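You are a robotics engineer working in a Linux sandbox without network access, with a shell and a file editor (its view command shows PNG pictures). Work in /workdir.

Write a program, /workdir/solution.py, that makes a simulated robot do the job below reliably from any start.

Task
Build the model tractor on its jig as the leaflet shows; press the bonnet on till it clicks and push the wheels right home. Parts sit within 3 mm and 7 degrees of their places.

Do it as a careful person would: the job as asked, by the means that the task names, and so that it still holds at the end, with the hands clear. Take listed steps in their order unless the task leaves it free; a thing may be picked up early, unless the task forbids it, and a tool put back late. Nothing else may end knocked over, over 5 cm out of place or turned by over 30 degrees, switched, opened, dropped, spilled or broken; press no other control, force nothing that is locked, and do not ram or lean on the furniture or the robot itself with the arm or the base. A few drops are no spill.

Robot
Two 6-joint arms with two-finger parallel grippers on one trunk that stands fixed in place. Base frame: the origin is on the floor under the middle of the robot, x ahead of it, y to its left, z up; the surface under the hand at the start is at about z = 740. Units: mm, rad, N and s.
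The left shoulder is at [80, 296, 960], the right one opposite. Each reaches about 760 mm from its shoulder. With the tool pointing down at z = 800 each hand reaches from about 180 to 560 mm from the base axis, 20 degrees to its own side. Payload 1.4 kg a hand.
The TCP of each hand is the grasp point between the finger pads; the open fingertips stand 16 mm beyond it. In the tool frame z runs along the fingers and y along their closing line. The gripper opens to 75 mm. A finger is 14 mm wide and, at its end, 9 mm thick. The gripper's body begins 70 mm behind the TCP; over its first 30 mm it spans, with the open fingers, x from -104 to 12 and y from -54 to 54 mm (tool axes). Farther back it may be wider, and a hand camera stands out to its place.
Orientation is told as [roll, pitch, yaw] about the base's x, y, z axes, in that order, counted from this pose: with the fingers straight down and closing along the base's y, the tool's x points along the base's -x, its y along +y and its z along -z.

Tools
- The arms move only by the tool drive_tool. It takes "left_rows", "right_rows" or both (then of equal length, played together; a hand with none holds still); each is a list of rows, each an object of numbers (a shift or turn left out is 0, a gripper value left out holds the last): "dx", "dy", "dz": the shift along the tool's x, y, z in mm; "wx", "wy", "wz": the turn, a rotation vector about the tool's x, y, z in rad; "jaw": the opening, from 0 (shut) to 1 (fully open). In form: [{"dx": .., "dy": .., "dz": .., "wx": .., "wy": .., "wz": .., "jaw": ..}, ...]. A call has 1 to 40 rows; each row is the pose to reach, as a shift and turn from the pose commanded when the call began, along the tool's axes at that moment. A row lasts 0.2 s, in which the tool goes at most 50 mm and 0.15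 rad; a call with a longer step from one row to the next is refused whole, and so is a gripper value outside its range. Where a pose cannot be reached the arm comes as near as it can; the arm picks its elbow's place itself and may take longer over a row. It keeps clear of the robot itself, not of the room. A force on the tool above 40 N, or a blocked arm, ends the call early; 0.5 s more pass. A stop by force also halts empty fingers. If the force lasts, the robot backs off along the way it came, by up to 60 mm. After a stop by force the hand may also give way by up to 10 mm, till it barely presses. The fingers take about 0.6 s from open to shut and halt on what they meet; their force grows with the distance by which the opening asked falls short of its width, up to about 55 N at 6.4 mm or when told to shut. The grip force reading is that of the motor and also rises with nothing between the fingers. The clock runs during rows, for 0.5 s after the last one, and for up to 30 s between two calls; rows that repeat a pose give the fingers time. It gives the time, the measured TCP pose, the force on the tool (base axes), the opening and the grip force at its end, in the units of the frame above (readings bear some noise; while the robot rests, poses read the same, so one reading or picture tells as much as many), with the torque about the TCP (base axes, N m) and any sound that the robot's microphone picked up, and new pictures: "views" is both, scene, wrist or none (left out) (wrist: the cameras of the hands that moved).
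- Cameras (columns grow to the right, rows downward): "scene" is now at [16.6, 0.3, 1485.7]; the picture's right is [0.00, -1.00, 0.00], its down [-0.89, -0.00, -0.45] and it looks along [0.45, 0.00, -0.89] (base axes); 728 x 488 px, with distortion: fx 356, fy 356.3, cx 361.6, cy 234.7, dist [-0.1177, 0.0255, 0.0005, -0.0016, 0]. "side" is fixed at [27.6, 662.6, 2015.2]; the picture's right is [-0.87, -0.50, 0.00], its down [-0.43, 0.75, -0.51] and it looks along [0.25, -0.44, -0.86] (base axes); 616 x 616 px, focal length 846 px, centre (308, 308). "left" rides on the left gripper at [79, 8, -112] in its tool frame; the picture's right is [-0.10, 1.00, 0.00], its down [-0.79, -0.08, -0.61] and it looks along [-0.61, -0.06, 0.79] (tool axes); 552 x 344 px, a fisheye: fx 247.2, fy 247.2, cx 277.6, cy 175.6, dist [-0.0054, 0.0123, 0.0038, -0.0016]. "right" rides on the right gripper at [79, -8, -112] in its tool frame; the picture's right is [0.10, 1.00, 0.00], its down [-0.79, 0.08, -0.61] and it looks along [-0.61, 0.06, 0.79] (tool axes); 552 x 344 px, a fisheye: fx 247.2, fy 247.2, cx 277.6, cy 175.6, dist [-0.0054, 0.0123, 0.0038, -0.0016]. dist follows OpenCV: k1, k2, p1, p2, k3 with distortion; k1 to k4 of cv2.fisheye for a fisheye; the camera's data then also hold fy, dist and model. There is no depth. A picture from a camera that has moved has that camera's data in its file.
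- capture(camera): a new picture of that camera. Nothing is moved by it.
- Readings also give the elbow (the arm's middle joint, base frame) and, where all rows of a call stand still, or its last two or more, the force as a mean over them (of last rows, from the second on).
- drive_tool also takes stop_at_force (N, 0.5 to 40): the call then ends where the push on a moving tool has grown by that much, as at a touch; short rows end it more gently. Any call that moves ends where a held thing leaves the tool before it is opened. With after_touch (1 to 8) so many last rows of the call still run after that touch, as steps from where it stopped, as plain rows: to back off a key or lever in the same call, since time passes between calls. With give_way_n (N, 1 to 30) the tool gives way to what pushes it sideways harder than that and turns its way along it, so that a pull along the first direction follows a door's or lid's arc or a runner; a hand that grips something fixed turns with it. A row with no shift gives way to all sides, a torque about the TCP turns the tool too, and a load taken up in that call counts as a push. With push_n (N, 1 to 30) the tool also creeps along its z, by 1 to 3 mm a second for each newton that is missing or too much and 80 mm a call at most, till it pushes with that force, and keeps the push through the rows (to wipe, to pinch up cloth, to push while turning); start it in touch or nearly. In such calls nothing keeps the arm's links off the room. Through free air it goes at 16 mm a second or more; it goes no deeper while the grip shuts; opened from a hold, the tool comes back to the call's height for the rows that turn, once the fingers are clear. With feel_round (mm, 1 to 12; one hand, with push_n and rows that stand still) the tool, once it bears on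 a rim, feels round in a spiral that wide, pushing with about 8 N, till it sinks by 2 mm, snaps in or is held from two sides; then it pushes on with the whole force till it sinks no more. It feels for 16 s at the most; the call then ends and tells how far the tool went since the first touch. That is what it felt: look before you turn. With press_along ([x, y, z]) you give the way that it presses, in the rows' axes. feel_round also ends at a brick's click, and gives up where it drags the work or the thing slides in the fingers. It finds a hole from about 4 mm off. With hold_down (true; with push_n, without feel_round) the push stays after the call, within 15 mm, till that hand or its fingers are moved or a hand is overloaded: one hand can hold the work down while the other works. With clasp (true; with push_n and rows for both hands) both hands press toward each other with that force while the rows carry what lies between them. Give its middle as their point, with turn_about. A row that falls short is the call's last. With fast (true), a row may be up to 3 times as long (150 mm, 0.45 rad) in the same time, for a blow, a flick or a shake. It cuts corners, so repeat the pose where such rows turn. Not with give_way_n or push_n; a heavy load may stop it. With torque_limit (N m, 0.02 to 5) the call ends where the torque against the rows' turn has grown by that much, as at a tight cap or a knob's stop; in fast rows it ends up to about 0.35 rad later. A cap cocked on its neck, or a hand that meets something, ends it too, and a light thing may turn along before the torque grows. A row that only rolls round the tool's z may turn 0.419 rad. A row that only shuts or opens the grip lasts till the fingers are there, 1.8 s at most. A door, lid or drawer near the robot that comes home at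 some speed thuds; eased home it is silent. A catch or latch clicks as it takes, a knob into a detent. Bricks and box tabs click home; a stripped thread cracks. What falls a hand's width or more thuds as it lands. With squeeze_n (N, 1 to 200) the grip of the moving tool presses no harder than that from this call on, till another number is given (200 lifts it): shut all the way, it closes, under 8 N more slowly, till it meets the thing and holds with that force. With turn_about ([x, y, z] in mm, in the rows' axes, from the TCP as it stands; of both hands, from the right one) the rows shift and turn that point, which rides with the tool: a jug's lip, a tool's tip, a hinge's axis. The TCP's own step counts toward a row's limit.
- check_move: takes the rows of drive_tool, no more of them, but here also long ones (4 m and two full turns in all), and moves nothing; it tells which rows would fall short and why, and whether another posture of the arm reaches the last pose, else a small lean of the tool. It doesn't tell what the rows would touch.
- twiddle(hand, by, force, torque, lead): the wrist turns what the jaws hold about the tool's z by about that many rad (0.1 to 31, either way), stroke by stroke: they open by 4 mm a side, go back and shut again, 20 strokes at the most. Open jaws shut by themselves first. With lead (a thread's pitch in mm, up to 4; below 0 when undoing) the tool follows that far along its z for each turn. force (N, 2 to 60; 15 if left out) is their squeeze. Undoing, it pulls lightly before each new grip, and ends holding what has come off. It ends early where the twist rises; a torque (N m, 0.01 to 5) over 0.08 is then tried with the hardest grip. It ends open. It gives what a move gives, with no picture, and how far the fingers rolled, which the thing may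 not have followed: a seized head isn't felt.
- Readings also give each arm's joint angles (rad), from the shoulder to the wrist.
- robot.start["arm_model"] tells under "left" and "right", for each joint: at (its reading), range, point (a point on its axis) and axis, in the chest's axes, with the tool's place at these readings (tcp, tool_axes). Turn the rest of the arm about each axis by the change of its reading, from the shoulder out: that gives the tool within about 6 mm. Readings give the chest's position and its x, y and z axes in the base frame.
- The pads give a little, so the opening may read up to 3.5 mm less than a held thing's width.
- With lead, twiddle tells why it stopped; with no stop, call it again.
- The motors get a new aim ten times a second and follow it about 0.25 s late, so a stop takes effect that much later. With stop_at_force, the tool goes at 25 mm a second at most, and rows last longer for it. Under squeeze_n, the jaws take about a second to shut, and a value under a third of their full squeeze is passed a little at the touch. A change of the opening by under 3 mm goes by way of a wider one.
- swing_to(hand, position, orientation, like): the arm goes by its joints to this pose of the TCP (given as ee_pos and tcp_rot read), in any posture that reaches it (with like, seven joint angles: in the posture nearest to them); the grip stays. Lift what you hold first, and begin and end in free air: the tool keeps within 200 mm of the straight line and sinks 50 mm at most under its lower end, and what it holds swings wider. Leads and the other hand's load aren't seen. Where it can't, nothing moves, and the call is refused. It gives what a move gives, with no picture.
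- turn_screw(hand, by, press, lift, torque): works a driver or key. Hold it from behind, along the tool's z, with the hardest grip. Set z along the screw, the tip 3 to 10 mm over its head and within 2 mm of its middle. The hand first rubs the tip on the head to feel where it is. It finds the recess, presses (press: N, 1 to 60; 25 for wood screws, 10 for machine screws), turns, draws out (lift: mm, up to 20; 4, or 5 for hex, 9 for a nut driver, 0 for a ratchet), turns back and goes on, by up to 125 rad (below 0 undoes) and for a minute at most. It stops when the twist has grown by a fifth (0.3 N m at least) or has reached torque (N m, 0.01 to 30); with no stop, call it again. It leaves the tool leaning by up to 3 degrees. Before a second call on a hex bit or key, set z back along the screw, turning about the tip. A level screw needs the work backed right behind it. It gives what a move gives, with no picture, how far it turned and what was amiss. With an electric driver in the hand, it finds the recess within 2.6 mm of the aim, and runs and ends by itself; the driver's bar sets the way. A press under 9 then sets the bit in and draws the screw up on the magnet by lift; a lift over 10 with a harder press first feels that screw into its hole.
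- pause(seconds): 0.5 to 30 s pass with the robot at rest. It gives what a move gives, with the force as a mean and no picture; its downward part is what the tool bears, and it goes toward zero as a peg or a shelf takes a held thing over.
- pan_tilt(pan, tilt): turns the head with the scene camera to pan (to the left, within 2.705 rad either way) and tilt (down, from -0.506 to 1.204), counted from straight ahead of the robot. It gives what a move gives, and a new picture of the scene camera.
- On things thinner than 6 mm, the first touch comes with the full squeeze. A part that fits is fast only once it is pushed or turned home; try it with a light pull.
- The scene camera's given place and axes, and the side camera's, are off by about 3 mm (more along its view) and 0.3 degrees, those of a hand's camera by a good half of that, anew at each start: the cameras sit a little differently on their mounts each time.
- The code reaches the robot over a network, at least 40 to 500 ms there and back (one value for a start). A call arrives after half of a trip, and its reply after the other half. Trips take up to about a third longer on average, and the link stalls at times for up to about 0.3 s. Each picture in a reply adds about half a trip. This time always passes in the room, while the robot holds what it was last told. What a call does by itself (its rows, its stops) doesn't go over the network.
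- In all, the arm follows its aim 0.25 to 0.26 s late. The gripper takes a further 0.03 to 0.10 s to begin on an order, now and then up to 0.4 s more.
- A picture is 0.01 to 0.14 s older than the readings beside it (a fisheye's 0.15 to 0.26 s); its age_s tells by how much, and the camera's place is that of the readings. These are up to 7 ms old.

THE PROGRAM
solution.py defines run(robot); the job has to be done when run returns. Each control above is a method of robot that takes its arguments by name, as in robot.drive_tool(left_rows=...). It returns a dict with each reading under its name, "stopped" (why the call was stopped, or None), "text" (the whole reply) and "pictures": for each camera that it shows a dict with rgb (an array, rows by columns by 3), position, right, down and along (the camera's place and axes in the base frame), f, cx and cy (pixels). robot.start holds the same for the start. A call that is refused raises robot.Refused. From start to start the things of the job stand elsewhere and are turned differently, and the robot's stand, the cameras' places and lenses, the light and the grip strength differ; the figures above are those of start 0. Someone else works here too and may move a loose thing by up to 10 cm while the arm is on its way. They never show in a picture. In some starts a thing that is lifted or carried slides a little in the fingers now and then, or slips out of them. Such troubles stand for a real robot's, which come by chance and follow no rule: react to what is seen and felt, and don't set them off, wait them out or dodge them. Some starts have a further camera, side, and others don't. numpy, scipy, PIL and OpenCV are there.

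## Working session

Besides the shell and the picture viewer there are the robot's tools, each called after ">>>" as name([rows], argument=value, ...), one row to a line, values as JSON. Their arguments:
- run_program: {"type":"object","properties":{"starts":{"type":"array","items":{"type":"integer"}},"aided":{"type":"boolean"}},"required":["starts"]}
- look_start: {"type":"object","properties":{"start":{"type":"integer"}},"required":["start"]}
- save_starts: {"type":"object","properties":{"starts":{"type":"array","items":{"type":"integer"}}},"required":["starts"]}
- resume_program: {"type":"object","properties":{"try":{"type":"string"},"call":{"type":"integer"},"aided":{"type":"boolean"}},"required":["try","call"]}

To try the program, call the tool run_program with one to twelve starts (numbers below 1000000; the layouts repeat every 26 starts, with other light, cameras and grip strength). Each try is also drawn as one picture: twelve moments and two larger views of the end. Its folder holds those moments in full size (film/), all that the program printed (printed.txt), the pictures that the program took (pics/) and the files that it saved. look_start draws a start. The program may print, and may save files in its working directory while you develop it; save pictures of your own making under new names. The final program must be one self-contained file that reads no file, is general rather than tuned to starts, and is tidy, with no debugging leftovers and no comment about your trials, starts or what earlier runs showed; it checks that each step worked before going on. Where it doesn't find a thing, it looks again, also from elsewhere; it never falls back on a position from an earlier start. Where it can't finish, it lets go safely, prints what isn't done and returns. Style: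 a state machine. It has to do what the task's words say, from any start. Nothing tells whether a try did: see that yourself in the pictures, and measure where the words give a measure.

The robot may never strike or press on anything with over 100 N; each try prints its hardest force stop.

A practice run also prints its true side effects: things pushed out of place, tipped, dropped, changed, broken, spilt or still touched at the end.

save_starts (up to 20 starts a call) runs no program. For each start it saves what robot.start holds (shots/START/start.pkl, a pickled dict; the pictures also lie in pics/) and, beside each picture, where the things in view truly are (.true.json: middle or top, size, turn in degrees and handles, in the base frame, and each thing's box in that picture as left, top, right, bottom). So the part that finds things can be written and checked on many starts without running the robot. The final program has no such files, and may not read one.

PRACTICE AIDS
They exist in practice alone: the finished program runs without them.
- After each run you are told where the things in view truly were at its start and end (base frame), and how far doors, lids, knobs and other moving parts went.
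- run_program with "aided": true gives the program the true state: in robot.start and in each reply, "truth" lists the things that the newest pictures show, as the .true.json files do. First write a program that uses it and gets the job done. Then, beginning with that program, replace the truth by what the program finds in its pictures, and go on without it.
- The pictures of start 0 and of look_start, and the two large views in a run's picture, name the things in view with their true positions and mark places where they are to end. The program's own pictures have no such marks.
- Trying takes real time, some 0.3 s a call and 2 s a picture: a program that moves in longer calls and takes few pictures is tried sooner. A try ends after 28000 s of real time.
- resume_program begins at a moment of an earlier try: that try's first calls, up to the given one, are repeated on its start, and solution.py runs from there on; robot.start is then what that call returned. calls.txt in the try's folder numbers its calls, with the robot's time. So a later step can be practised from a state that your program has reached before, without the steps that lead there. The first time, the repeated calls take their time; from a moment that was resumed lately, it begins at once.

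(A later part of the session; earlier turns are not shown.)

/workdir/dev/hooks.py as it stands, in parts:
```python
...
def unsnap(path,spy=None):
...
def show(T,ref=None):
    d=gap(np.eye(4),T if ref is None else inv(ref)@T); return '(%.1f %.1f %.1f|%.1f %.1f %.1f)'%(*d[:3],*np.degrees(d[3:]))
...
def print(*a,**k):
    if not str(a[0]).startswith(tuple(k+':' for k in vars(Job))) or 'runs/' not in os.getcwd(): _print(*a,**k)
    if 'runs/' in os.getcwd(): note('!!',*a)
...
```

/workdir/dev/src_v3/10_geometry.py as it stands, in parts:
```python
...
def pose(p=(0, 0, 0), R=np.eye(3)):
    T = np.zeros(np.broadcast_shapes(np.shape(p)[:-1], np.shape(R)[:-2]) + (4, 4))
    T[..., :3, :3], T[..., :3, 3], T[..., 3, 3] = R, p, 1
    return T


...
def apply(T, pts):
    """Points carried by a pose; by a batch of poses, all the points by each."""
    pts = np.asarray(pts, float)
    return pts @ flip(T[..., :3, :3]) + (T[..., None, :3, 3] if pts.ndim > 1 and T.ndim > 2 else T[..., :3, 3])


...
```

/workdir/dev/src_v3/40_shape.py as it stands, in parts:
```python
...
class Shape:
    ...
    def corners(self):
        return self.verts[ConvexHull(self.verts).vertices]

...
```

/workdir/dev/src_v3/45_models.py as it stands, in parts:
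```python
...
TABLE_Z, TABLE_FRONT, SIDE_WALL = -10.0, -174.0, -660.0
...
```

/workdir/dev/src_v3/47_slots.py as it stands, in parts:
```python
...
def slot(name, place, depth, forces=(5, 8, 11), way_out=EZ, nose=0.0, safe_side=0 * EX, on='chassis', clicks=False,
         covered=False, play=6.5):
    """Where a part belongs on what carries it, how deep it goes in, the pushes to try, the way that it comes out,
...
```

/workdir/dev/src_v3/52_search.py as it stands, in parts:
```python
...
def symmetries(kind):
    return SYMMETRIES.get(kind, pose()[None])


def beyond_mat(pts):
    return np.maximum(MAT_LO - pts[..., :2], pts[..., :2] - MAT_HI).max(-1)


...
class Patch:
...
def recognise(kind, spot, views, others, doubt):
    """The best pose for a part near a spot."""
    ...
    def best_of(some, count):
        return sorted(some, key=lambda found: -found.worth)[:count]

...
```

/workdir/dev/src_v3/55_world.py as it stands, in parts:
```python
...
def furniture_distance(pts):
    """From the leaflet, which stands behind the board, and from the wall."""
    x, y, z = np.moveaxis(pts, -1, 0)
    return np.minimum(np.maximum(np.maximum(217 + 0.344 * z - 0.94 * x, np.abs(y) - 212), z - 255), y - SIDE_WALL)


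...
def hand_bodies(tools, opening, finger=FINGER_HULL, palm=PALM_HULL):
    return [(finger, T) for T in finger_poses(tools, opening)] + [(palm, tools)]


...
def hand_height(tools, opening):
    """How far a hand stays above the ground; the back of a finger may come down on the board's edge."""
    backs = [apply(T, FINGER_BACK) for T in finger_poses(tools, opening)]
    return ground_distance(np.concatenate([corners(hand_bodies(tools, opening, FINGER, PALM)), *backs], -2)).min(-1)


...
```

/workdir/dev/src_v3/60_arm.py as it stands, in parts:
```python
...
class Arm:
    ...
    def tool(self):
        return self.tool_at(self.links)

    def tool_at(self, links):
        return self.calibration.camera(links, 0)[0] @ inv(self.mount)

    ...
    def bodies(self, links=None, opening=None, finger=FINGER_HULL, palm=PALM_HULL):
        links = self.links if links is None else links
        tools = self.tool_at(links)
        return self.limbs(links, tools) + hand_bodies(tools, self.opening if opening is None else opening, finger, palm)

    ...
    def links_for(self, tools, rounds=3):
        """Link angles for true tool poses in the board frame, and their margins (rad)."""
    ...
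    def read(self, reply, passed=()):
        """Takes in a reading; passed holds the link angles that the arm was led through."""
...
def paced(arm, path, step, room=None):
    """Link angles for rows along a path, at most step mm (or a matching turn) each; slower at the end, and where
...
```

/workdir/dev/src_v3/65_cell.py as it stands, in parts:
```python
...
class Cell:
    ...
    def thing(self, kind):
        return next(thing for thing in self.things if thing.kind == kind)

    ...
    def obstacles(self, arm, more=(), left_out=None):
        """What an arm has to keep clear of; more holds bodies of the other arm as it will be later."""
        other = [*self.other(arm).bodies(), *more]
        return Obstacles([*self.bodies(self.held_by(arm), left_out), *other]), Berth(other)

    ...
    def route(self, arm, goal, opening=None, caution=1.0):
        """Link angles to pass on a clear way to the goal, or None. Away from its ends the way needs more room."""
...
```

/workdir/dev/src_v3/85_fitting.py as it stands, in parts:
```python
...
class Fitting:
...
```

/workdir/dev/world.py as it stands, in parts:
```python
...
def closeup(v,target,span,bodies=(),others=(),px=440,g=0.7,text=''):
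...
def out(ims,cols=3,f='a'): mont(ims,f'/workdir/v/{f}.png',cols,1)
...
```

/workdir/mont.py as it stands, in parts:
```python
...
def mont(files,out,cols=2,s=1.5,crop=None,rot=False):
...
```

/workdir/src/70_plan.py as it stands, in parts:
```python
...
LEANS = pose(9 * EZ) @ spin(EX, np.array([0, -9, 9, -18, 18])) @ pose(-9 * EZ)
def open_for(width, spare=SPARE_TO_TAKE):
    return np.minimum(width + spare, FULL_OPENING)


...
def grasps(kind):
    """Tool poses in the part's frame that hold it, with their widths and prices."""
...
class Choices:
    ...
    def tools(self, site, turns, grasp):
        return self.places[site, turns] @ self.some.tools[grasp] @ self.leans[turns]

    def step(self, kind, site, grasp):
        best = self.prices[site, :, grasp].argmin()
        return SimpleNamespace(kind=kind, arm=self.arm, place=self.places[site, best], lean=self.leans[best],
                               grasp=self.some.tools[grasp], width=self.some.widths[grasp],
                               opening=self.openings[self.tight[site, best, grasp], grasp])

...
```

View /workdir/v/b.png

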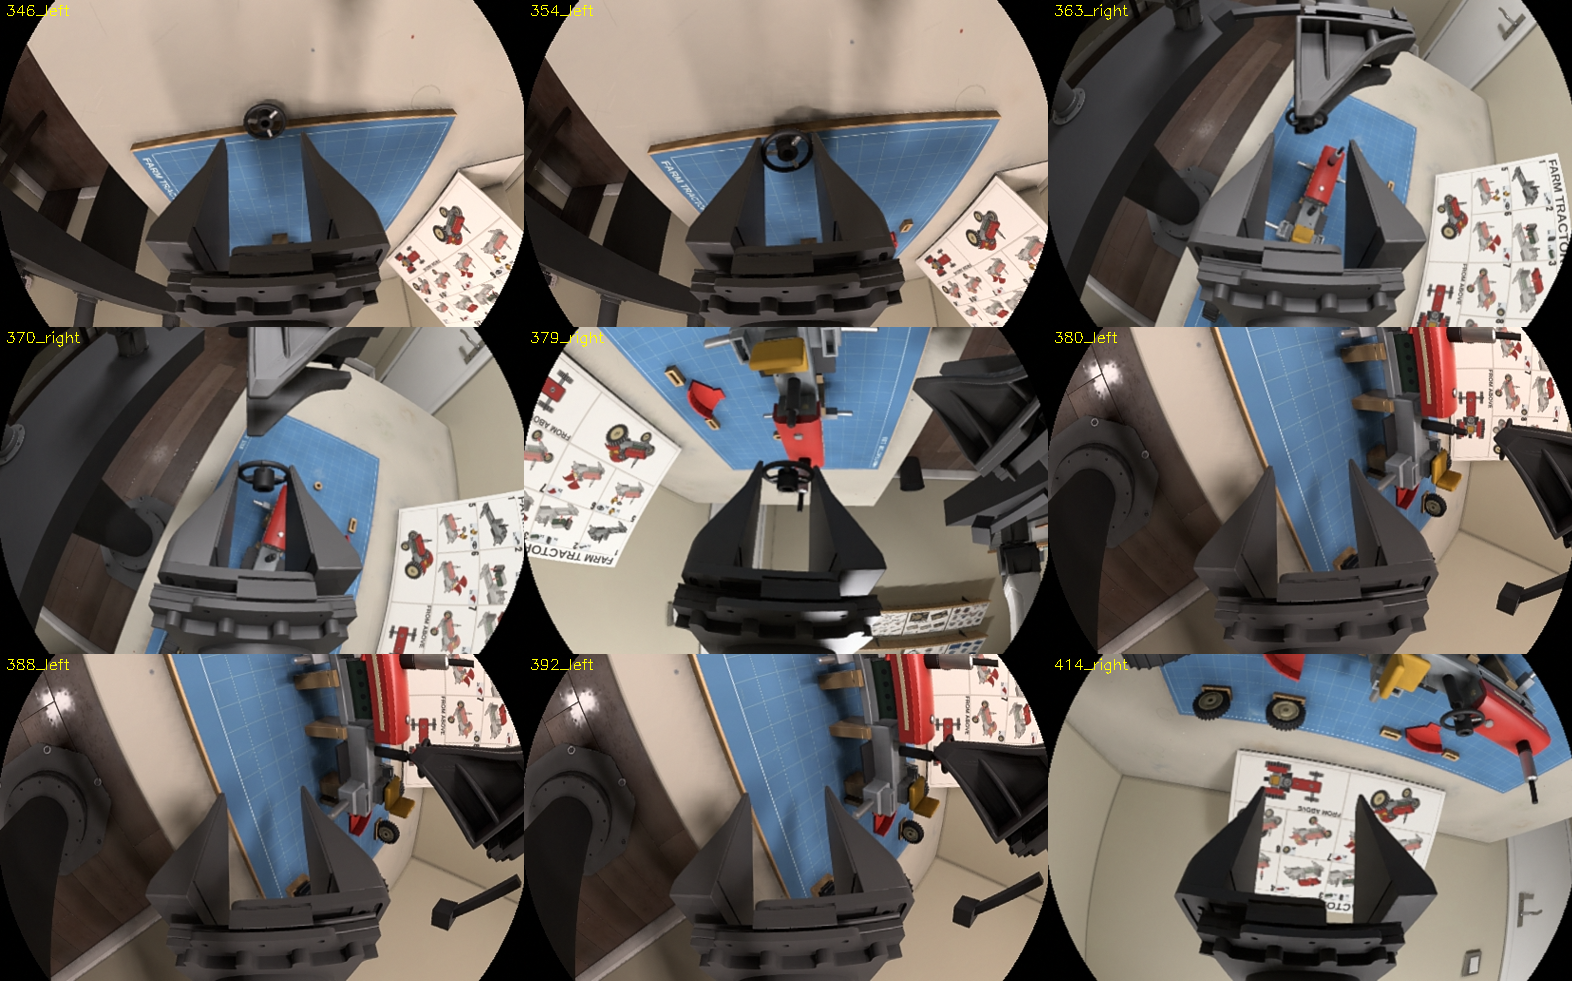

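View /workdir/v/a.png

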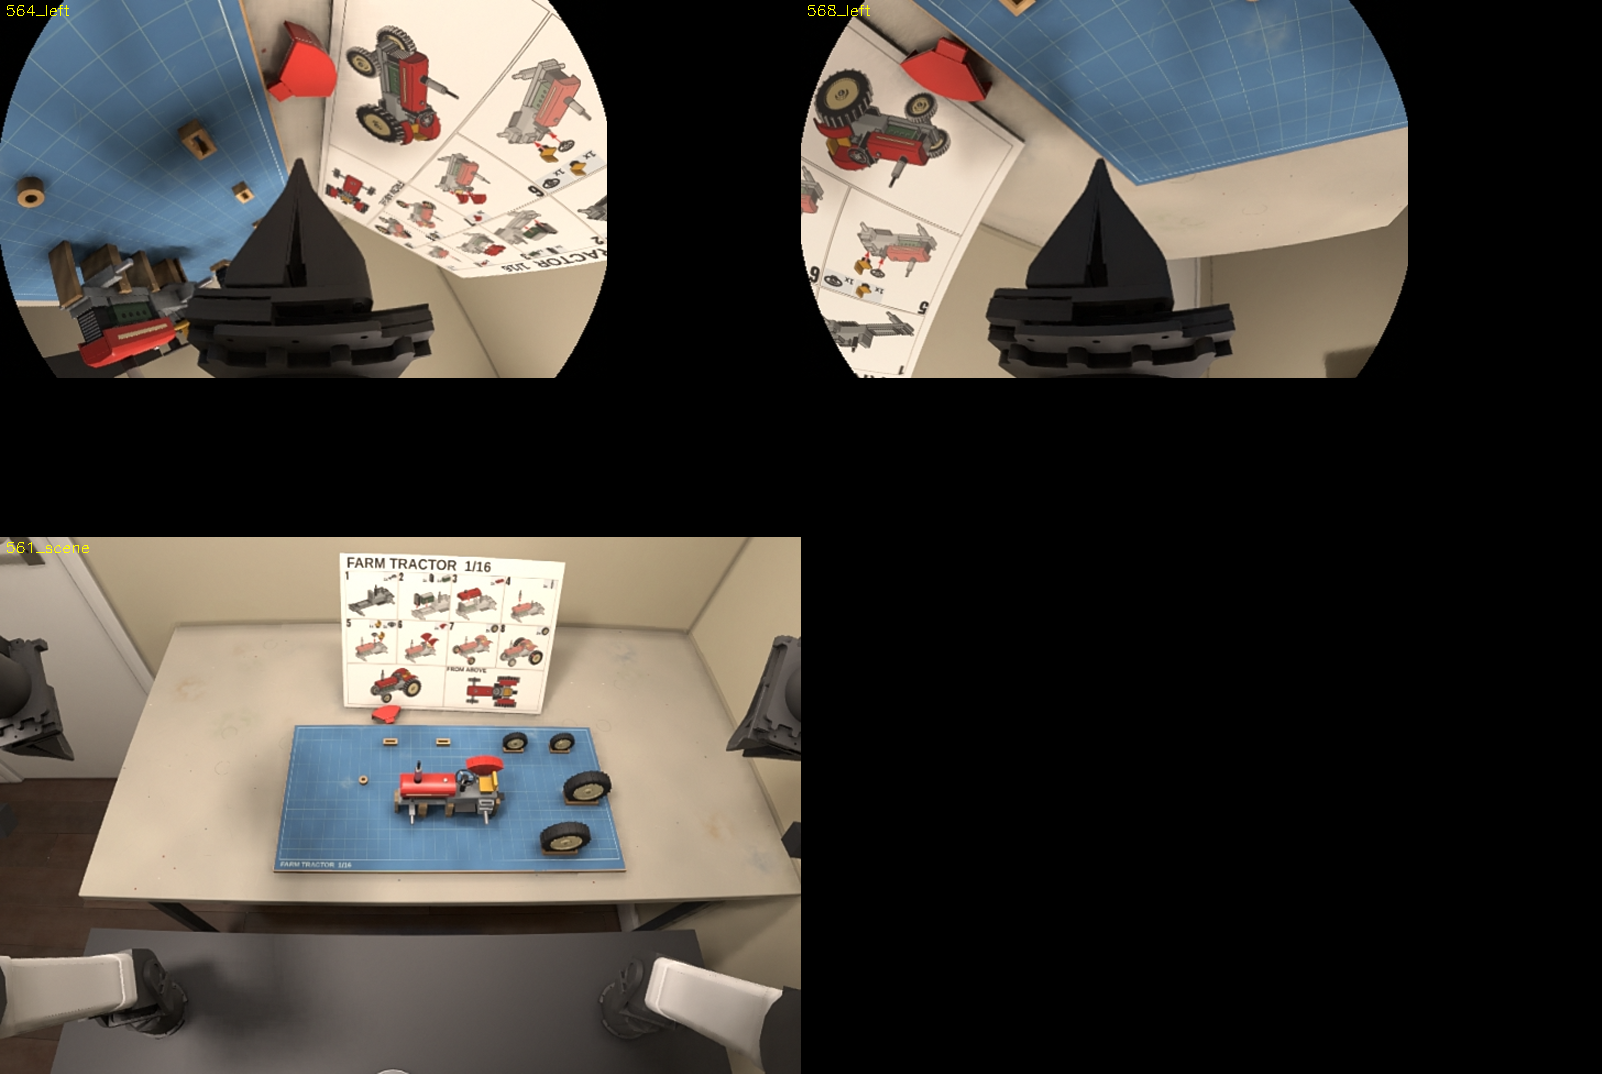

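```bash
cd /workdir; grep -h "identify steering" runs/050_start353/log.txt | head -3; echo; grep -h "identify steering" runs/04[89]_start327/log.txt | head; grep -h "identify engine" runs/04[89]_start332/log.txt; sed -n 95,209p src/52_search.py; grep -n "TABLE_FRONT" src/4*.py src/3*.py | head -3; for s in 23 49 205 231 257 283 309; do ls -d runs/*_start$s 2>/dev/null; done
```

```text
  identify steering wheel steering wheel q0.62 e0.69 (6.0 320.7 9.4|19.5 -178.2 12.9)
  identify steering wheel steering wheel q-0.62 e0.18 (125.6 -126.4 4.8|31.7 33.5 84.8)
  identify steering wheel steering wheel q-0.62 e0.20 (136.2 -134.6 10.5|44.6 -172.6 1.6)

  identify steering wheel steering wheel q0.75 e0.74 (5.8 316.9 -8.5|-8.8 0.4 13.1)
  identify engine engine q0.74 e0.68 (-145.8 -79.5 0.7|120.6 14.0 -119.9)
  identify engine engine q0.55 e0.63 (-146.0 -79.6 0.8|119.8 13.8 -120.2)
        if np.isfinite(reach).any():
            reach = ndimage.minimum_filter(reach, 1 + 2 * more)
            self.open[window] &= reach > 1
            for paint in set(shape.paints):
                self.usual[window] = np.maximum(self.usual[window], self.like(paint)[window] * np.isfinite(reach))
            self.maps = {}

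    def evidence(self, paints):
        if paints not in self.maps:
            maps = [(self.like(paint) - self.usual) * self.open for paint in paints]
            self.maps[paints] = np.dstack(maps).astype(np.float32)
        return self.maps[paints]

    def spots(self, kind):
        """Where the paint of a part gathers, most first."""
        evidence = ndimage.grey_opening(np.maximum(self.evidence((MAIN_PAINTS[kind],))[..., 0], 0), 2)
        evidence *= (self.pts[..., 0] < 245) | (np.abs(self.pts[..., 1]) > 260)
        width = 0.4 * SHAPES[kind].radius / self.step
        heaps = ndimage.gaussian_filter(evidence, width)
        tops = (heaps == ndimage.maximum_filter(heaps, int(3 * width))) & (heaps > 0.08)
        return self.pts[tops][np.argsort(-heaps[tops])]

    def scores(self, shape, T, span):
        """The area (mm2) that a body explains, for each shift by up to span cells; and the area that it shows."""
        window, paints = self.window(shape, T, span), tuple(sorted(set(shape.paints)))
        d = self.pts[window] - self.eye
        met = shape.paints_met(apply(inv(T), self.eye), d.reshape(-1, 3) @ T[:3, :3]).reshape(d.shape[:2])
        evidence = self.evidence(paints)[tuple(slice(side.start - span, side.stop + span) for side in window)]
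        scores = cv2.matchTemplate(evidence, (met[..., None] == paints).astype(np.float32), cv2.TM_CCORR)
        return scores * self.step ** 2, ((met != '') & self.open[window]).sum() * self.step ** 2


def match(shape, T, patches, doubt):
    """The level shift of a pose, up to doubt (mm), that explains most; with that area and its share of the body's."""
    step = patches[0].step
    span = int(doubt / step)
    scores, shown = map(sum, zip(*(patch.scores(shape, T, span) for patch in patches)))
    best = np.unravel_index(scores.argmax(), scores.shape)
    return SimpleNamespace(pose=shifted(T, np.r_[np.array(best) - span, 0] * step), area=scores[best],
                           quality=scores[best] / (shown + 30), shown=shown)


def right_way_up(T, views):
    """A radiator's pose with its plain, darker end as the foot; unchanged where the views do not tell."""
    lighter = 0.0
    for view in views:
        facing = unit(apply(inv(T), view.eye))[1]
        pts = np.array([[(x, 5.85 * np.sign(facing), z) for x in range(-7, 8)] for z in (3, 4.5, 34.9, 36.4)])
        uv, inside = view.pixels(apply(T, pts))
        foot, top = np.log(view.colours(uv).reshape(2, -1).mean(1) + 10)
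        lighter += (foot - top) * (abs(facing) > 0.3 and inside.all() and view.trust == 1)
    return T @ spin(EX, 180, (0, 0, SHAPES['radiator'].hi[2])) if lighter > 0.1 * T[2, 2] else T


def by_its_spokes(T, views, others):
    """A steering wheel's pose, turned about its axis to where its thin spokes stand out; unchanged if they do not."""
    turned, ridges = T @ turns_about(EZ, 360), 0
    pts = apply(turned, [(0, -radius, 9.9) for radius in (8.5, 10, 11.5, 12.7)])
    for view in views:
        tones = np.sqrt(view.colours(view.pixels(pts)[0]) + 25)
        before, after = (tones - np.roll(tones, degrees, 0) for degrees in (-15, 15))
        weights = view.sees(pts.reshape(-1, 3), others) * (unit(view.eye - T[:3, 3]) @ T[:3, 2]) ** 2
        ridges += np.sqrt(np.maximum((before * after).sum(-1), 0)).ravel() * weights
    ridges = ndimage.gaussian_filter1d(ridges.reshape(3, 120, -1).sum((0, 2)), 2, mode='wrap')
    best = ridges.argmax()
    return turned[best] if np.roll(ridges, -best)[15:-15].max() < 0.65 * ridges[best] else T


def recognise(kind, spot, views, others, doubt):
    """The best pose for a part near a spot."""
    shape = SHAPES[kind]
    step = max(shape.radius / 26, min(size(spot - view.eye) / view.lens.f[0] for view in views))
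    patches = [Patch(view, spot, 1.7 * shape.radius + doubt, step, others) for view in views]
    props = min([abs(beyond_mat(spot))] + [other.outside(apply(inv(T), spot)) for other, T in others])

    def rated(found, lean, factor=1.0):
        found.lean, upright = lean, found.pose[2, 2] > 0.85
        found.worth = found.area * factor * (1 - 0.1 * size(lean)) * (1 + upright * step / shape.radius)
        return found

    def tried(T, doubt, lean=0 * EZ):
        return rated(match(shape, set_down(shape, T), patches, doubt), lean)

    def fitted(found, prior, factor):
        fit = fit_edges(shape, found.pose, views, others, prior)
        found = rated(match(shape, fit.pose, patches, 0), found.lean, factor * (0.3 + fit.share))
        found.share = fit.share
        return found

    def best_of(some, count):
        return sorted(some, key=lambda found: -found.worth)[:count]

    def leant(found):
        for _ in range(4):
            about = pose(apply(found.pose, shape.middle))
            found, before = best_of([found] + [
                tried(about @ pose(R=turn(w)) @ inv(about) @ found.pose, 3 * step, found.lean + w * (1, 1, 0))
                for w in np.vstack([np.eye(3), -np.eye(3)]) * deg([10, 10, 6])], 1)[0], found
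            if found is before:
                break
        return found

    level = best_of([tried(T, doubt) for T in pose(spot) @ resting_turns(kind)], 12)
    level = [found for i, found in enumerate(level) if all(
        apart(found.pose, other.pose @ symmetries(kind))[1].min() > 20 for other in level[:i])][:4]
    fits = [fitted(found, leeway((step, step, 0.3), (0.7, 0.7, 6)), 1.0) for found in
            best_of([tried(found.pose, 3 * step) for found in level], 4)]
    if props < shape.radius + doubt:
        fits += [fitted(found, leeway(1.5 * step, 4), 0.95) for found in best_of(map(leant, level), 3)]
    found = best_of(fits, 1)[0]
    if kind == 'radiator':
        found.pose = right_way_up(found.pose, views)
    elif kind == 'steering wheel':
        found.pose = by_its_spokes(found.pose, views, others)
    return found
src/45_models.py:4:TABLE_Z, TABLE_FRONT, SIDE_WALL = -10.0, -174.0, -660.0
runs/028_start23
runs/032_start23
runs/038_start205
runs/040_start231
runs/045_start283
```

```bash
cd /workdir; cat > dev/h2.py <<'E'
exec(open('/workdir/dev/world.py').read())
job,state=unsnap('/workdir/runs/050_start351/snap_0688_insert.pkl')
cell=job.cell; part=job.part; arm=part.hand
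f=Fitting(job.hands,part,job.todo[0],job.step.place)
goal=arm.links_for(f.tool_at(f.slot.depth+f.hover))[0]
way=cell.route(arm,goal)
path=paced(arm,way,32,partial(cell.clearance,arm,obstacles=cell.obstacles(arm),opening=None))
P=(arm.tool_at(path)@part.grip)
print('front',TABLE_FRONT,len(way),len(path))
for i in range(0,len(path),2): print(i,P[i,:3,3],P[i,:3,0])
job,state=unsnap('/workdir/runs/050_start351/snap_0690_recover.pkl')
print('dropped at',job.part.place[:3,3])
E
OMP_NUM_THREADS=1 timeout 100 python3 -u dev/h2.py | cat; sed -n 120,190p src/60_arm.py
```

```text
front -174.0 3 19
0 [ -83.5 -183.4   68.3] [ 1.  0. -0.]
2 [ -83.7 -166.2   71.5] [ 1. -0. -0.]
4 [ -84.  -143.4   78.9] [ 1. -0. -0.]
6 [ -84.6 -117.9   91.6] [ 1. -0. -0.]
8 [-86.  -93.1 110.2] [ 1. -0. -0.]
10 [-88.7 -71.5 133.4] [ 1. -0. -0.]
12 [-92.9 -55.  158.9] [ 1. -0. -0.]
14 [-89.7 -54.2 111.5] [ 1. -0. -0.]
16 [-92.9 -54.9  73.1] [ 1. -0. -0.]
18 [-92.5 -54.5  50.5] [ 1. -0. -0.]
dropped at [-96.8 -52.7  45.6]

    def bearing(self, point, force):
        """What the commands need on top for the tool to press with a force (N) at a point."""
        _, axes, points = self.chain.frames(self.links)
        to_base = inv(self.calibration.from_base)
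        return np.cross(axes, apply(to_base, point) - points) @ (to_base[:3, :3] @ force) / self.STIFFNESS


class Stroke:
    """A short straight move after a run-up of every joint. It ends alike each time, despite their friction."""

    RUN_UP = np.array([16.0, 25.0, 25.0, 30.0, 30.0, 30.0]) * 1e-3

    def __init__(self, arm, goal, way_out, length, room):
        """The run-up is shortened, or a joint that hardly moves gets it from the other side, where room asks for it."""
        line, margin = arm.links_for(shifted(goal, np.outer(np.linspace(length, 0, round(length / 5.3) + 1), way_out)))
        if margin.min() < 0.015:
            raise Setback(f'the {arm.side} hand is at the end of its reach')
        moves = line[-1] - line[0]
        options = np.array(list(product((1, 0.6, 0.3), *[(1, -1)[:1 + idle] for idle in np.abs(moves) * LEVERS < 2.5])))
        shares, flips = options[:, :1], options[:, 1:]
        ways = np.where(flips * moves > 0, 1, -1)
        starts = line[-1] - ways * np.maximum(shares * self.RUN_UP, flips * np.abs(moves))
        rooms = room(np.vstack([starts, line[0]]), np.vstack([starts - ways * arm.FRICTION, line[0]]))
        lack = np.maximum(min(rooms[-1], 8) - rooms[:-1], 0)
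        best = np.argmin(lack ** 2 / 12 + 2 * (1 - shares[:, 0]) + 0.3 * (flips < 0).sum(1))
        line = np.where(flips[best] > 0, line, line[-1])
        self.arm, self.goal, self.ways, self.start = arm, goal, ways[best], line[0]
        self.path = np.vstack([line[0] + np.outer((1, 1, 0.6, 0.2), starts[best] - line[0]), line, line[-1], line[-1]])
        self.lags = arm.lead(np.outer([-1, -1] + [1] * (len(self.path) - 2), self.ways))

    def rows(self, aim):
        """Link angles and commands, first for the way back to the start, then for the stroke to end at the aim."""
        change = np.diff(self.arm.links_for(np.array([self.goal, aim]))[0], axis=0)
        links, start = self.arm.links, self.start + change[0]
        back = np.linspace(links, start, 2 + int(apart(*self.arm.chain.fk([links, start]))[0] / 6))[1:]
        return np.vstack([back, self.path + change]), np.vstack([self.arm.led(back), self.path + self.lags + change])


def paced(arm, path, step, room=None):
    """Link angles for rows along a path, at most step mm (or a matching turn) each; slower at the end, and where
    room, a function of link angles, tells of little."""
    path = np.array([arm.links, *path])
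    path = np.vstack([np.linspace(a, b, 1 + int(np.abs(a - b).max() / 0.04), endpoint=False)
                      for a, b in zip(path, path[1:])] + [path[-1]])
    if room:
        step = np.clip(3 + 1.6 * np.convolve(room(path), (0.5, 0.5), 'valid'), 6, step)
    tools = arm.chain.fk(path)
    distance, angle = apart(tools[:-1], tools[1:])
    gone = np.r_[0, np.cumsum(np.maximum(distance, 6 * angle) / step + 1e-9)]
    share = np.linspace(0, 1, int(1.3 * gone[-1]) + 3)[1:]
    share = 0.4 * share + 0.6 * share ** 2 * (3 - 2 * share)
    return np.stack([np.interp(share * gone[-1], gone, column) for column in path.T], 1)


def as_rows(start, poses):
    steps = inv(start) @ np.array(poses)
    return [dict(zip(('dx', 'dy', 'dz', 'wx', 'wy', 'wz'), map(float, row)))
            for row in np.hstack([steps[:, :3, 3], turn_of(steps)])]


def within_row_limits(start, poses):
    out = []
    for T in poses:
        d = gap(start, T)
        count = int(max(size(d[:3]) / 46, size(d[3:]) / 0.14)) + 1
        out += [nudged(start, d * (i + 1) / count) for i in range(count)]
        start = T
    return out
```

```bash
cd /workdir; grep -n "identify steering" -B3 runs/050_start353/log.txt | head -8 | cut -c1-150; for r in 028_start23 032_start23 038_start205 040_start231 045_start283; do echo $r; grep -h "identify mudguard\|nudge\|make_room" runs/$r/log.txt runs/$r/printed.txt 2>/dev/null| cut -c1-130 | head -6; done
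cat > dev/h3.py <<'E'
exec(open('/workdir/dev/world.py').read())
src=open('/workdir/src/52_search.py').read()
src=src[src.index('def recognise'):].replace("    found = best_of(fits, 1)[0]\n","    for f in level: print('   level',show(f.pose),'%.0f'%f.worth,f.pose[2,:3])\n    for f in fits: print('   fit',show(f.pose),'w%.0f q%.2f e%.2f'%(f.worth,f.quality,f.share),f.pose[2,:3])\n    found = best_of(fits, 1)[0]\n")
exec(src)
import re
for run,kind in (('050_start353','steering wheel'),('050_start358','engine')):
    log=open(f'/workdir/runs/{run}/log.txt').read().split('\n')
    i=next(i for i,l in enumerate(log) if f'identify {kind}' in l)
    n=next(int(l[1:].split(']')[0]) for l in log[i:] if l.startswith('['))
    job,state=unsnap(f'/workdir/runs/{run}/snap_{n:04d}_*.pkl'); cell=job.cell; th=cell.thing(kind)
    print(run,kind,n,show(th.place))
    recognise(kind,th.middle,cell.views[-2:],cell.bodies(th),4+0.4*th.shape.radius)
    out([closeup(v,th.middle,90,[th.body]) for v in cell.views[-2:]],2,kind[0])
mont(['/workdir/v/s.png','/workdir/v/e.png'],'/workdir/v/a.png',1,0.8)
E
OMP_NUM_THREADS=1 timeout 100 python3 -u dev/h3.py | cat
```

```text
120-changed seat
121-[247] examine seat
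122-  identify seat seat q0.90 e0.78 (48.2 239.0 0.3|0.4 0.4 -86.8)
123:  identify steering wheel steering wheel q0.62 e0.69 (6.0 320.7 9.4|19.5 -178.2 12.9)
--
367-[730] choose steering wheel
368-  board [0.3 0.1] -0.03
369-[735] examine steering wheel
028_start23
  identify mudguard mudguard q0.91 e0.77 (124.3 -57.9 2.0|94.8 -47.5 95.5)
  identify mudguard mudguard q0.97 e0.60 (182.4 108.1 3.1|-16.6 73.0 37.8)
[436] make_room mudguard, left
!! make_room: no grasp takes the mudguard to its place
  identify mudguard mudguard q0.98 e0.68 (182.2 108.3 3.3|-16.1 72.8 37.6)
[447] make_room mudguard, left
032_start23
  identify mudguard mudguard q0.89 e0.76 (124.1 -57.9 2.0|95.2 -47.4 95.9)
  identify mudguard mudguard q0.98 e0.65 (182.4 108.2 3.2|-16.5 72.7 38.1)
[438] make_room mudguard, left
  nudges 33 [2.9 3.  3.2 3.4 4.2 5.3] [49.5, 49.9, 49.4, 49.5]
[438] nudge mudguard, left
  identify mudguard mudguard q0.97 e0.75 (180.6 123.4 1.9|-14.2 78.4 18.0)
038_start205
  identify mudguard mudguard q0.91 e0.75 (124.2 -57.9 1.9|95.2 -47.4 95.7)
  identify mudguard mudguard q0.97 e0.62 (182.1 108.3 3.2|-16.0 73.3 37.8)
[445] make_room mudguard, left
  nudges 35 [1.5 2.3 2.4 2.4 2.7 3. ] [2.7, 50.3, 50.1]
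[445] nudge mudguard, left
  identify mudguard mudguard q0.96 e0.67 (169.1 93.1 3.1|-12.3 73.0 32.0)
040_start231
  identify mudguard mudguard q0.96 e0.77 (124.2 -58.0 2.0|95.4 -47.4 95.4)
  identify mudguard mudguard q0.98 e0.79 (181.9 108.7 3.7|-16.0 73.4 37.6)
[486] make_room mudguard, left
  nudges 32 [ 6.3  6.5  8.8  9.  10.4 11.4] [50.6, 50.9]
[486] nudge mudguard, left
  identify mudguard mudguard q0.98 e0.80 (181.0 116.4 3.3|-15.8 73.0 37.0)
045_start283
  identify mudguard mudguard q0.92 e0.79 (124.2 -57.9 1.8|95.1 -47.4 96.2)
  identify mudguard mudguard q0.85 e0.77 (-41.3 234.7 2.1|69.9 -68.9 69.9)
  identify mudguard mudguard q0.98 e0.73 (182.2 108.2 2.9|-16.0 72.6 37.9)
[441] make_room mudguard, left
  nudges 31 [5.3 5.9 6.  6.4 6.8 9.2] [6.0, 5.5, 6.6, 6.0]
[441] nudge mudguard, left
050_start353 steering wheel 253 (6.0 320.7 9.4|19.5 -178.2 12.9)
   level (6.1 316.9 -8.1|0.0 0.0 15.0) 580 [0. 0. 1.]
   level (5.3 316.9 -8.1|0.0 0.0 90.0) 540 [0. 0. 1.]
   level (6.1 317.6 11.3|-23.5 178.5 0.0) 481 [-0.  0. -1.]
   level (6.1 317.6 11.3|-109.6 142.8 0.0) 439 [-0.  0. -1.]
   fit (5.8 317.3 -8.4|-1.9 0.3 15.4) w673 q0.50 e0.69 [-0. -0.  1.]
   fit (5.7 317.2 -8.4|-1.3 1.5 89.8) w598 q0.46 e0.66 [-0.  0.  1.]
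   fit (5.8 318.0 11.0|24.6 -178.0 2.4) w511 q0.41 e0.62 [ 0. -0. -1.]
   fit (5.8 318.0 11.0|110.7 -140.6 1.9) w461 q0.38 e0.60 [ 0. -0. -1.]
   fit (6.0 317.2 -9.1|-8.0 0.4 14.5) w881 q0.71 e0.75 [-0.  -0.1  1. ]
   fit (6.1 317.3 -9.2|-7.3 6.2 95.6) w799 q0.66 e0.73 [-0.1 -0.   1. ]
   fit (6.0 320.8 9.3|22.5 -177.7 13.0) w711 q0.62 e0.69 [ 0.  -0.1 -1. ]
050_start358 engine 89 (-156.1 -81.8 11.7|21.2 -177.5 0.7)
   level (-146.4 -79.3 0.9|119.1 15.7 -119.4) 2150 [-1.  0.  0.]
   level (-165.1 -84.7 0.9|-11.8 89.3 11.8) 1805 [-1.  0.  0.]
   level (-155.2 -82.0 20.2|-23.5 178.5 0.0) 1356 [-0.  0. -1.]
   fit (-146.0 -79.5 0.9|119.9 13.8 -120.6) w2074 q0.50 e0.65 [-1.  0.  0.]
   fit (-166.5 -84.4 0.9|-10.9 90.4 10.7) w1370 q0.42 e0.45 [-1. -0. -0.]
   fit (-157.5 -82.4 20.0|-21.0 177.7 0.1) w804 q0.30 e0.31 [-0. -0. -1.]
   fit (-145.7 -79.7 2.4|125.9 14.0 -116.2) w1929 q0.51 e0.63 [-1.  -0.  -0.1]
   fit (-166.5 -84.4 1.3|-11.5 91.9 10.3) w1326 q0.42 e0.46 [-1. -0. -0.]
   fit (-156.1 -81.9 11.7|21.2 -177.5 0.5) w2067 q0.60 e0.64 [ 0. -0. -1.]
```

View /workdir/v/a.png

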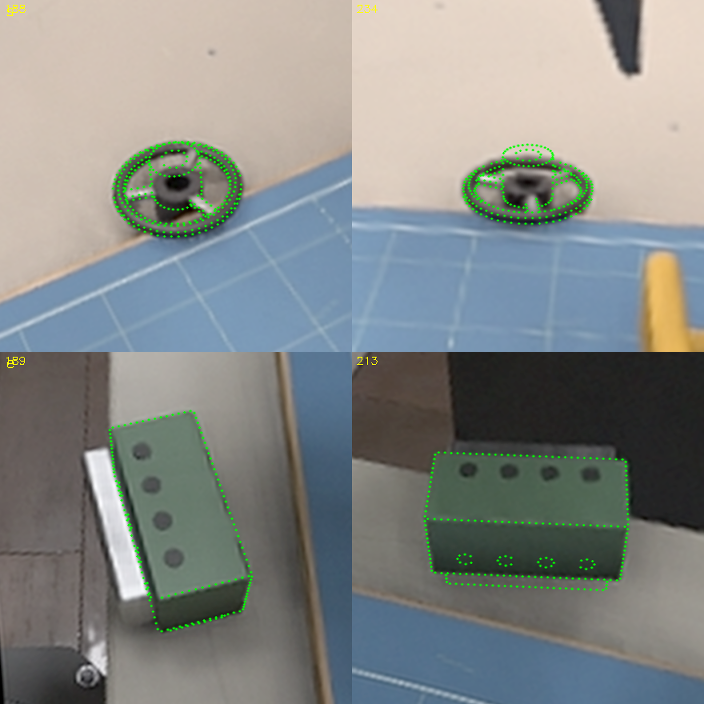

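```bash
cd /workdir; sed -n 1,31p src/52_search.py; cat > dev/h4.py <<'E'
exec(open('/workdir/dev/world.py').read())
src=open('/workdir/src/52_search.py').read()
src=src[src.index('def recognise'):].replace("    found = best_of(fits, 1)[0]\n","    for f in level: print('   level',show(f.pose),'%.0f'%f.worth,f.pose[2,:3])\n    for f in fits: print('   fit',show(f.pose),'w%.0f q%.2f e%.2f'%(f.worth,f.quality,f.share),f.pose[2,:3])\n    found = best_of(fits, 1)[0]\n")
exec(src)
kind='steering wheel'
j0,_=unsnap('/workdir/runs/050_start353/snap_0247_examine.pkl'); t0=j0.cell.thing(kind); print(show(t0.place))
job,state=unsnap(f'/workdir/runs/050_start353/snap_0253_*.pkl'); cell=job.cell; th=cell.thing(kind)
recognise(kind,t0.middle,cell.views[-2:],cell.bodies(th),4+0.4*th.shape.radius)
E
OMP_NUM_THREADS=1 timeout 100 python3 -u dev/h4.py | cat
```

```text
# ----------------------------------------------------------------------------------------------
# Recognising a loose part: how it may rest, and which of these poses explains the colours best
# ----------------------------------------------------------------------------------------------
def turns_about(axis, count):
    return spin(axis, np.arange(count) * 360 / count)


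def wheel_turns(count):
    return np.concatenate([turns_about(EX, count), turns_about(EX, count) @ spin(EZ, 180)])


SYMMETRIES = {'engine': turns_about(EZ, 2), 'radiator': turns_about(EZ, 2), 'exhaust': turns_about(EZ, 24),
              'steering wheel': turns_about(EZ, 3), 'front wheel': wheel_turns(24), 'rear wheel': wheel_turns(120)}
MAIN_PAINTS = {'rear wheel': 'black', 'bonnet': 'red', 'front wheel': 'black', 'mudguard': 'red', 'engine': 'green',
               'seat': 'yellow', 'radiator': 'black', 'steering wheel': 'black', 'exhaust': 'black'}


def symmetries(kind):
    return SYMMETRIES.get(kind, pose()[None])


def beyond_mat(pts):
    return np.maximum(MAT_LO - pts[..., :2], pts[..., :2] - MAT_HI).max(-1)


def set_down(shape, T):
    """The pose raised or lowered till the shape touches the mat or the table."""
    pts = apply(T, shape.skin)
    return shifted(T, EZ * (np.where(beyond_mat(pts) > 0, TABLE_Z, 0) - pts[..., 2]).max(-1)[..., None])


(0.5 309.6 -1.8|-19.2 2.2 14.8)
   level (5.6 316.7 11.8|-23.5 178.5 0.0) 471 [-0.  0. -1.]
   level (5.6 317.4 11.8|-109.6 142.8 0.0) 427 [-0.  0. -1.]
   level (2.7 309.3 0.0|0.0 0.0 90.0) 249 [0. 0. 1.]
   level (3.4 310.1 0.0|0.0 0.0 15.0) 237 [0. 0. 1.]
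   fit (5.8 317.9 11.0|24.8 -178.0 2.4) w505 q0.41 e0.62 [ 0. -0. -1.]
   fit (5.7 317.9 11.0|110.6 -140.7 2.0) w458 q0.38 e0.60 [ 0. -0. -1.]
   fit (2.6 310.0 -0.1|0.2 0.7 92.1) w205 q0.17 e0.48 [-0.  0.  1.]
   fit (2.7 310.3 -0.2|-0.5 0.6 17.1) w206 q0.17 e0.49 [-0. -0.  1.]
   fit (6.0 320.7 9.4|22.6 -177.7 12.8) w709 q0.62 e0.69 [ 0.  -0.1 -1. ]
   fit (5.9 320.7 9.4|112.4 -134.2 10.4) w653 q0.58 e0.67 [ 0.1 -0.  -1. ]
   fit (3.6 310.7 -2.2|-17.0 0.3 14.1) w534 q0.50 e0.62 [-0.  -0.3  1. ]
```

```bash
cd /workdir; cat > dev/h5.py <<'E'
exec(open('/workdir/dev/world.py').read())
for n in (396,415,438,457):
    job,state=unsnap(f'/workdir/runs/050_start335/snap_{n:04d}_make_room.pkl'); cell=job.cell; th=job.part; some=grasps(th.kind)
    print(n,show(th.place),'mid',th.middle,'leaflet',furniture_distance(apply(th.place,th.shape.corners)).min())
    arm=cell.arms[0]; sy=symmetries(th.kind)
    T=(th.place@sy[:,None,None]@some.tools[None,:,None]@LEANS[None,None]).reshape(-1,4,4); W=np.broadcast_to(some.widths[None,:,None],(len(sy),len(some.widths),5)).ravel()
    k=T[:,2,2]<0.2; T,W=T[k],W[k]; m=arm.links_for(T,1)[1]; k=m>-0.02; T,W,m=T[k],W[k],m[k]
    O=open_for(W,7); g=hand_height(T,O); fu=furniture_distance(corners(hand_bodies(T,O))).min(-1)
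    bad=np.maximum(-g,0)+np.maximum(-fu,0)+100*np.maximum(0.04-m,0)
    for i in np.argsort(bad)[:4]: print('    w',W[i],'ground %.1f leaflet %.1f margin %.2f'%(g[i],fu[i],m[i]),T[i,:3,2],T[i,:3,1])
    if n<457:
        job,state=unsnap(f'/workdir/runs/050_start335/snap_{n:04d}_nudge.pkl'); s=job.step; print('   nudge',s.start,s.shift,show(s.place),s.tool[:3,3],s.tool[:3,2])
print(beyond_mat(np.array([170.,0,0])),beyond_mat(np.array([-170.,0,0])))
E
OMP_NUM_THREADS=1 timeout 100 python3 -u dev/h5.py | cat
```

```text
396 (182.3 108.2 3.3|-15.6 73.3 37.7) mid [199.4 121.3   2.1] leaflet 0.9277428065320237
    w 63.8 ground 0.7 leaflet 0.8 margin 0.35 [ 0.8  0.3 -0.4] [-0.3  0.9  0. ]
    w 63.8 ground 1.7 leaflet 0.7 margin 0.40 [ 0.9  0.3 -0.3] [-0.3  0.9  0.1]
    w 18.4 ground 0.2 leaflet 1.7 margin 0.46 [ 0.5 -0.7 -0.5] [-0.   0.5 -0.8]
    w 63.8 ground -0.2 leaflet 5.2 margin 0.38 [ 0.9  0.3 -0.3] [-0.3  0.9  0.1]
   nudge [185.7  87.    4. ] [-0.5 49.   0. ] (186.5 149.0 3.3|12.9 72.1 -0.3) [177.3  83.9  22.6] [ 0.6  0.2 -0.8]
415 (186.2 118.1 1.8|-12.6 78.6 15.3) mid [206.4 124.8  -1.7] leaflet -1.3364537798875347
    w 63.8 ground 0.5 leaflet 4.4 margin 0.47 [ 0.9  0.1 -0.4] [-0.2  1.  -0.1]
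    w 63.8 ground -0.4 leaflet 4.0 margin 0.50 [ 1.   0.2 -0.2] [-0.2  1.  -0. ]
    w 63.8 ground -0.4 leaflet 3.2 margin 0.41 [ 0.8  0.1 -0.6] [-0.2  1.  -0.1]
    w 63.8 ground -0.6 leaflet -0.2 margin 0.48 [ 0.9  0.1 -0.3] [-0.2  1.  -0.1]
   nudge [219.6 162.8  -7.6] [ -1.1 -23.    0. ] (180.9 109.4 1.8|-5.6 79.2 6.8) [214.9 172.3  11.4] [ 0.3 -0.7 -0.7]
438 (181.1 112.2 2.1|-15.0 78.1 17.0) mid [201.  119.8  -1.3] leaflet 3.4953444866923746
    w 63.8 ground -0.7 leaflet 3.4 margin 0.47 [ 0.9  0.2 -0.3] [-0.2  1.  -0.1]
    w 63.8 ground -1.3 leaflet 4.6 margin 0.20 [ 0.6  0.1 -0.8] [-0.3  1.  -0.1]
    w 63.8 ground -1.7 leaflet 0.6 margin 0.28 [ 0.8  0.3 -0.6] [-0.4  0.9 -0. ]
    w 63.8 ground -1.8 leaflet 15.0 margin 0.54 [ 0.9  0.  -0.4] [-0.1  1.  -0.1]
   nudge [186.  149.8   2.9] [25.2 -5.1  0. ] (185.3 118.3 2.1|-1.2 79.1 0.3) [175.7 144.7  20.9] [ 0.7  0.4 -0.6]
457 (197.8 109.9 1.9|-13.6 78.5 15.9) mid [217.9 116.9  -1.6] leaflet -12.195534611899689
    w 63.8 ground -1.2 leaflet -0.6 margin 0.51 [ 1.   0.  -0.2] [-0.   1.  -0.1]
    w 63.8 ground -1.9 leaflet -0.1 margin 0.49 [ 0.9 -0.  -0.4] [-0.   1.  -0.1]
    w 63.8 ground -3.7 leaflet -1.4 margin 0.44 [ 0.8 -0.  -0.5] [-0.1  1.  -0.2]
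    w 63.8 ground -4.2 leaflet -2.0 margin 0.26 [ 1.   0.  -0.1] [-0.  1. -0.]
-24.0 47.0
```

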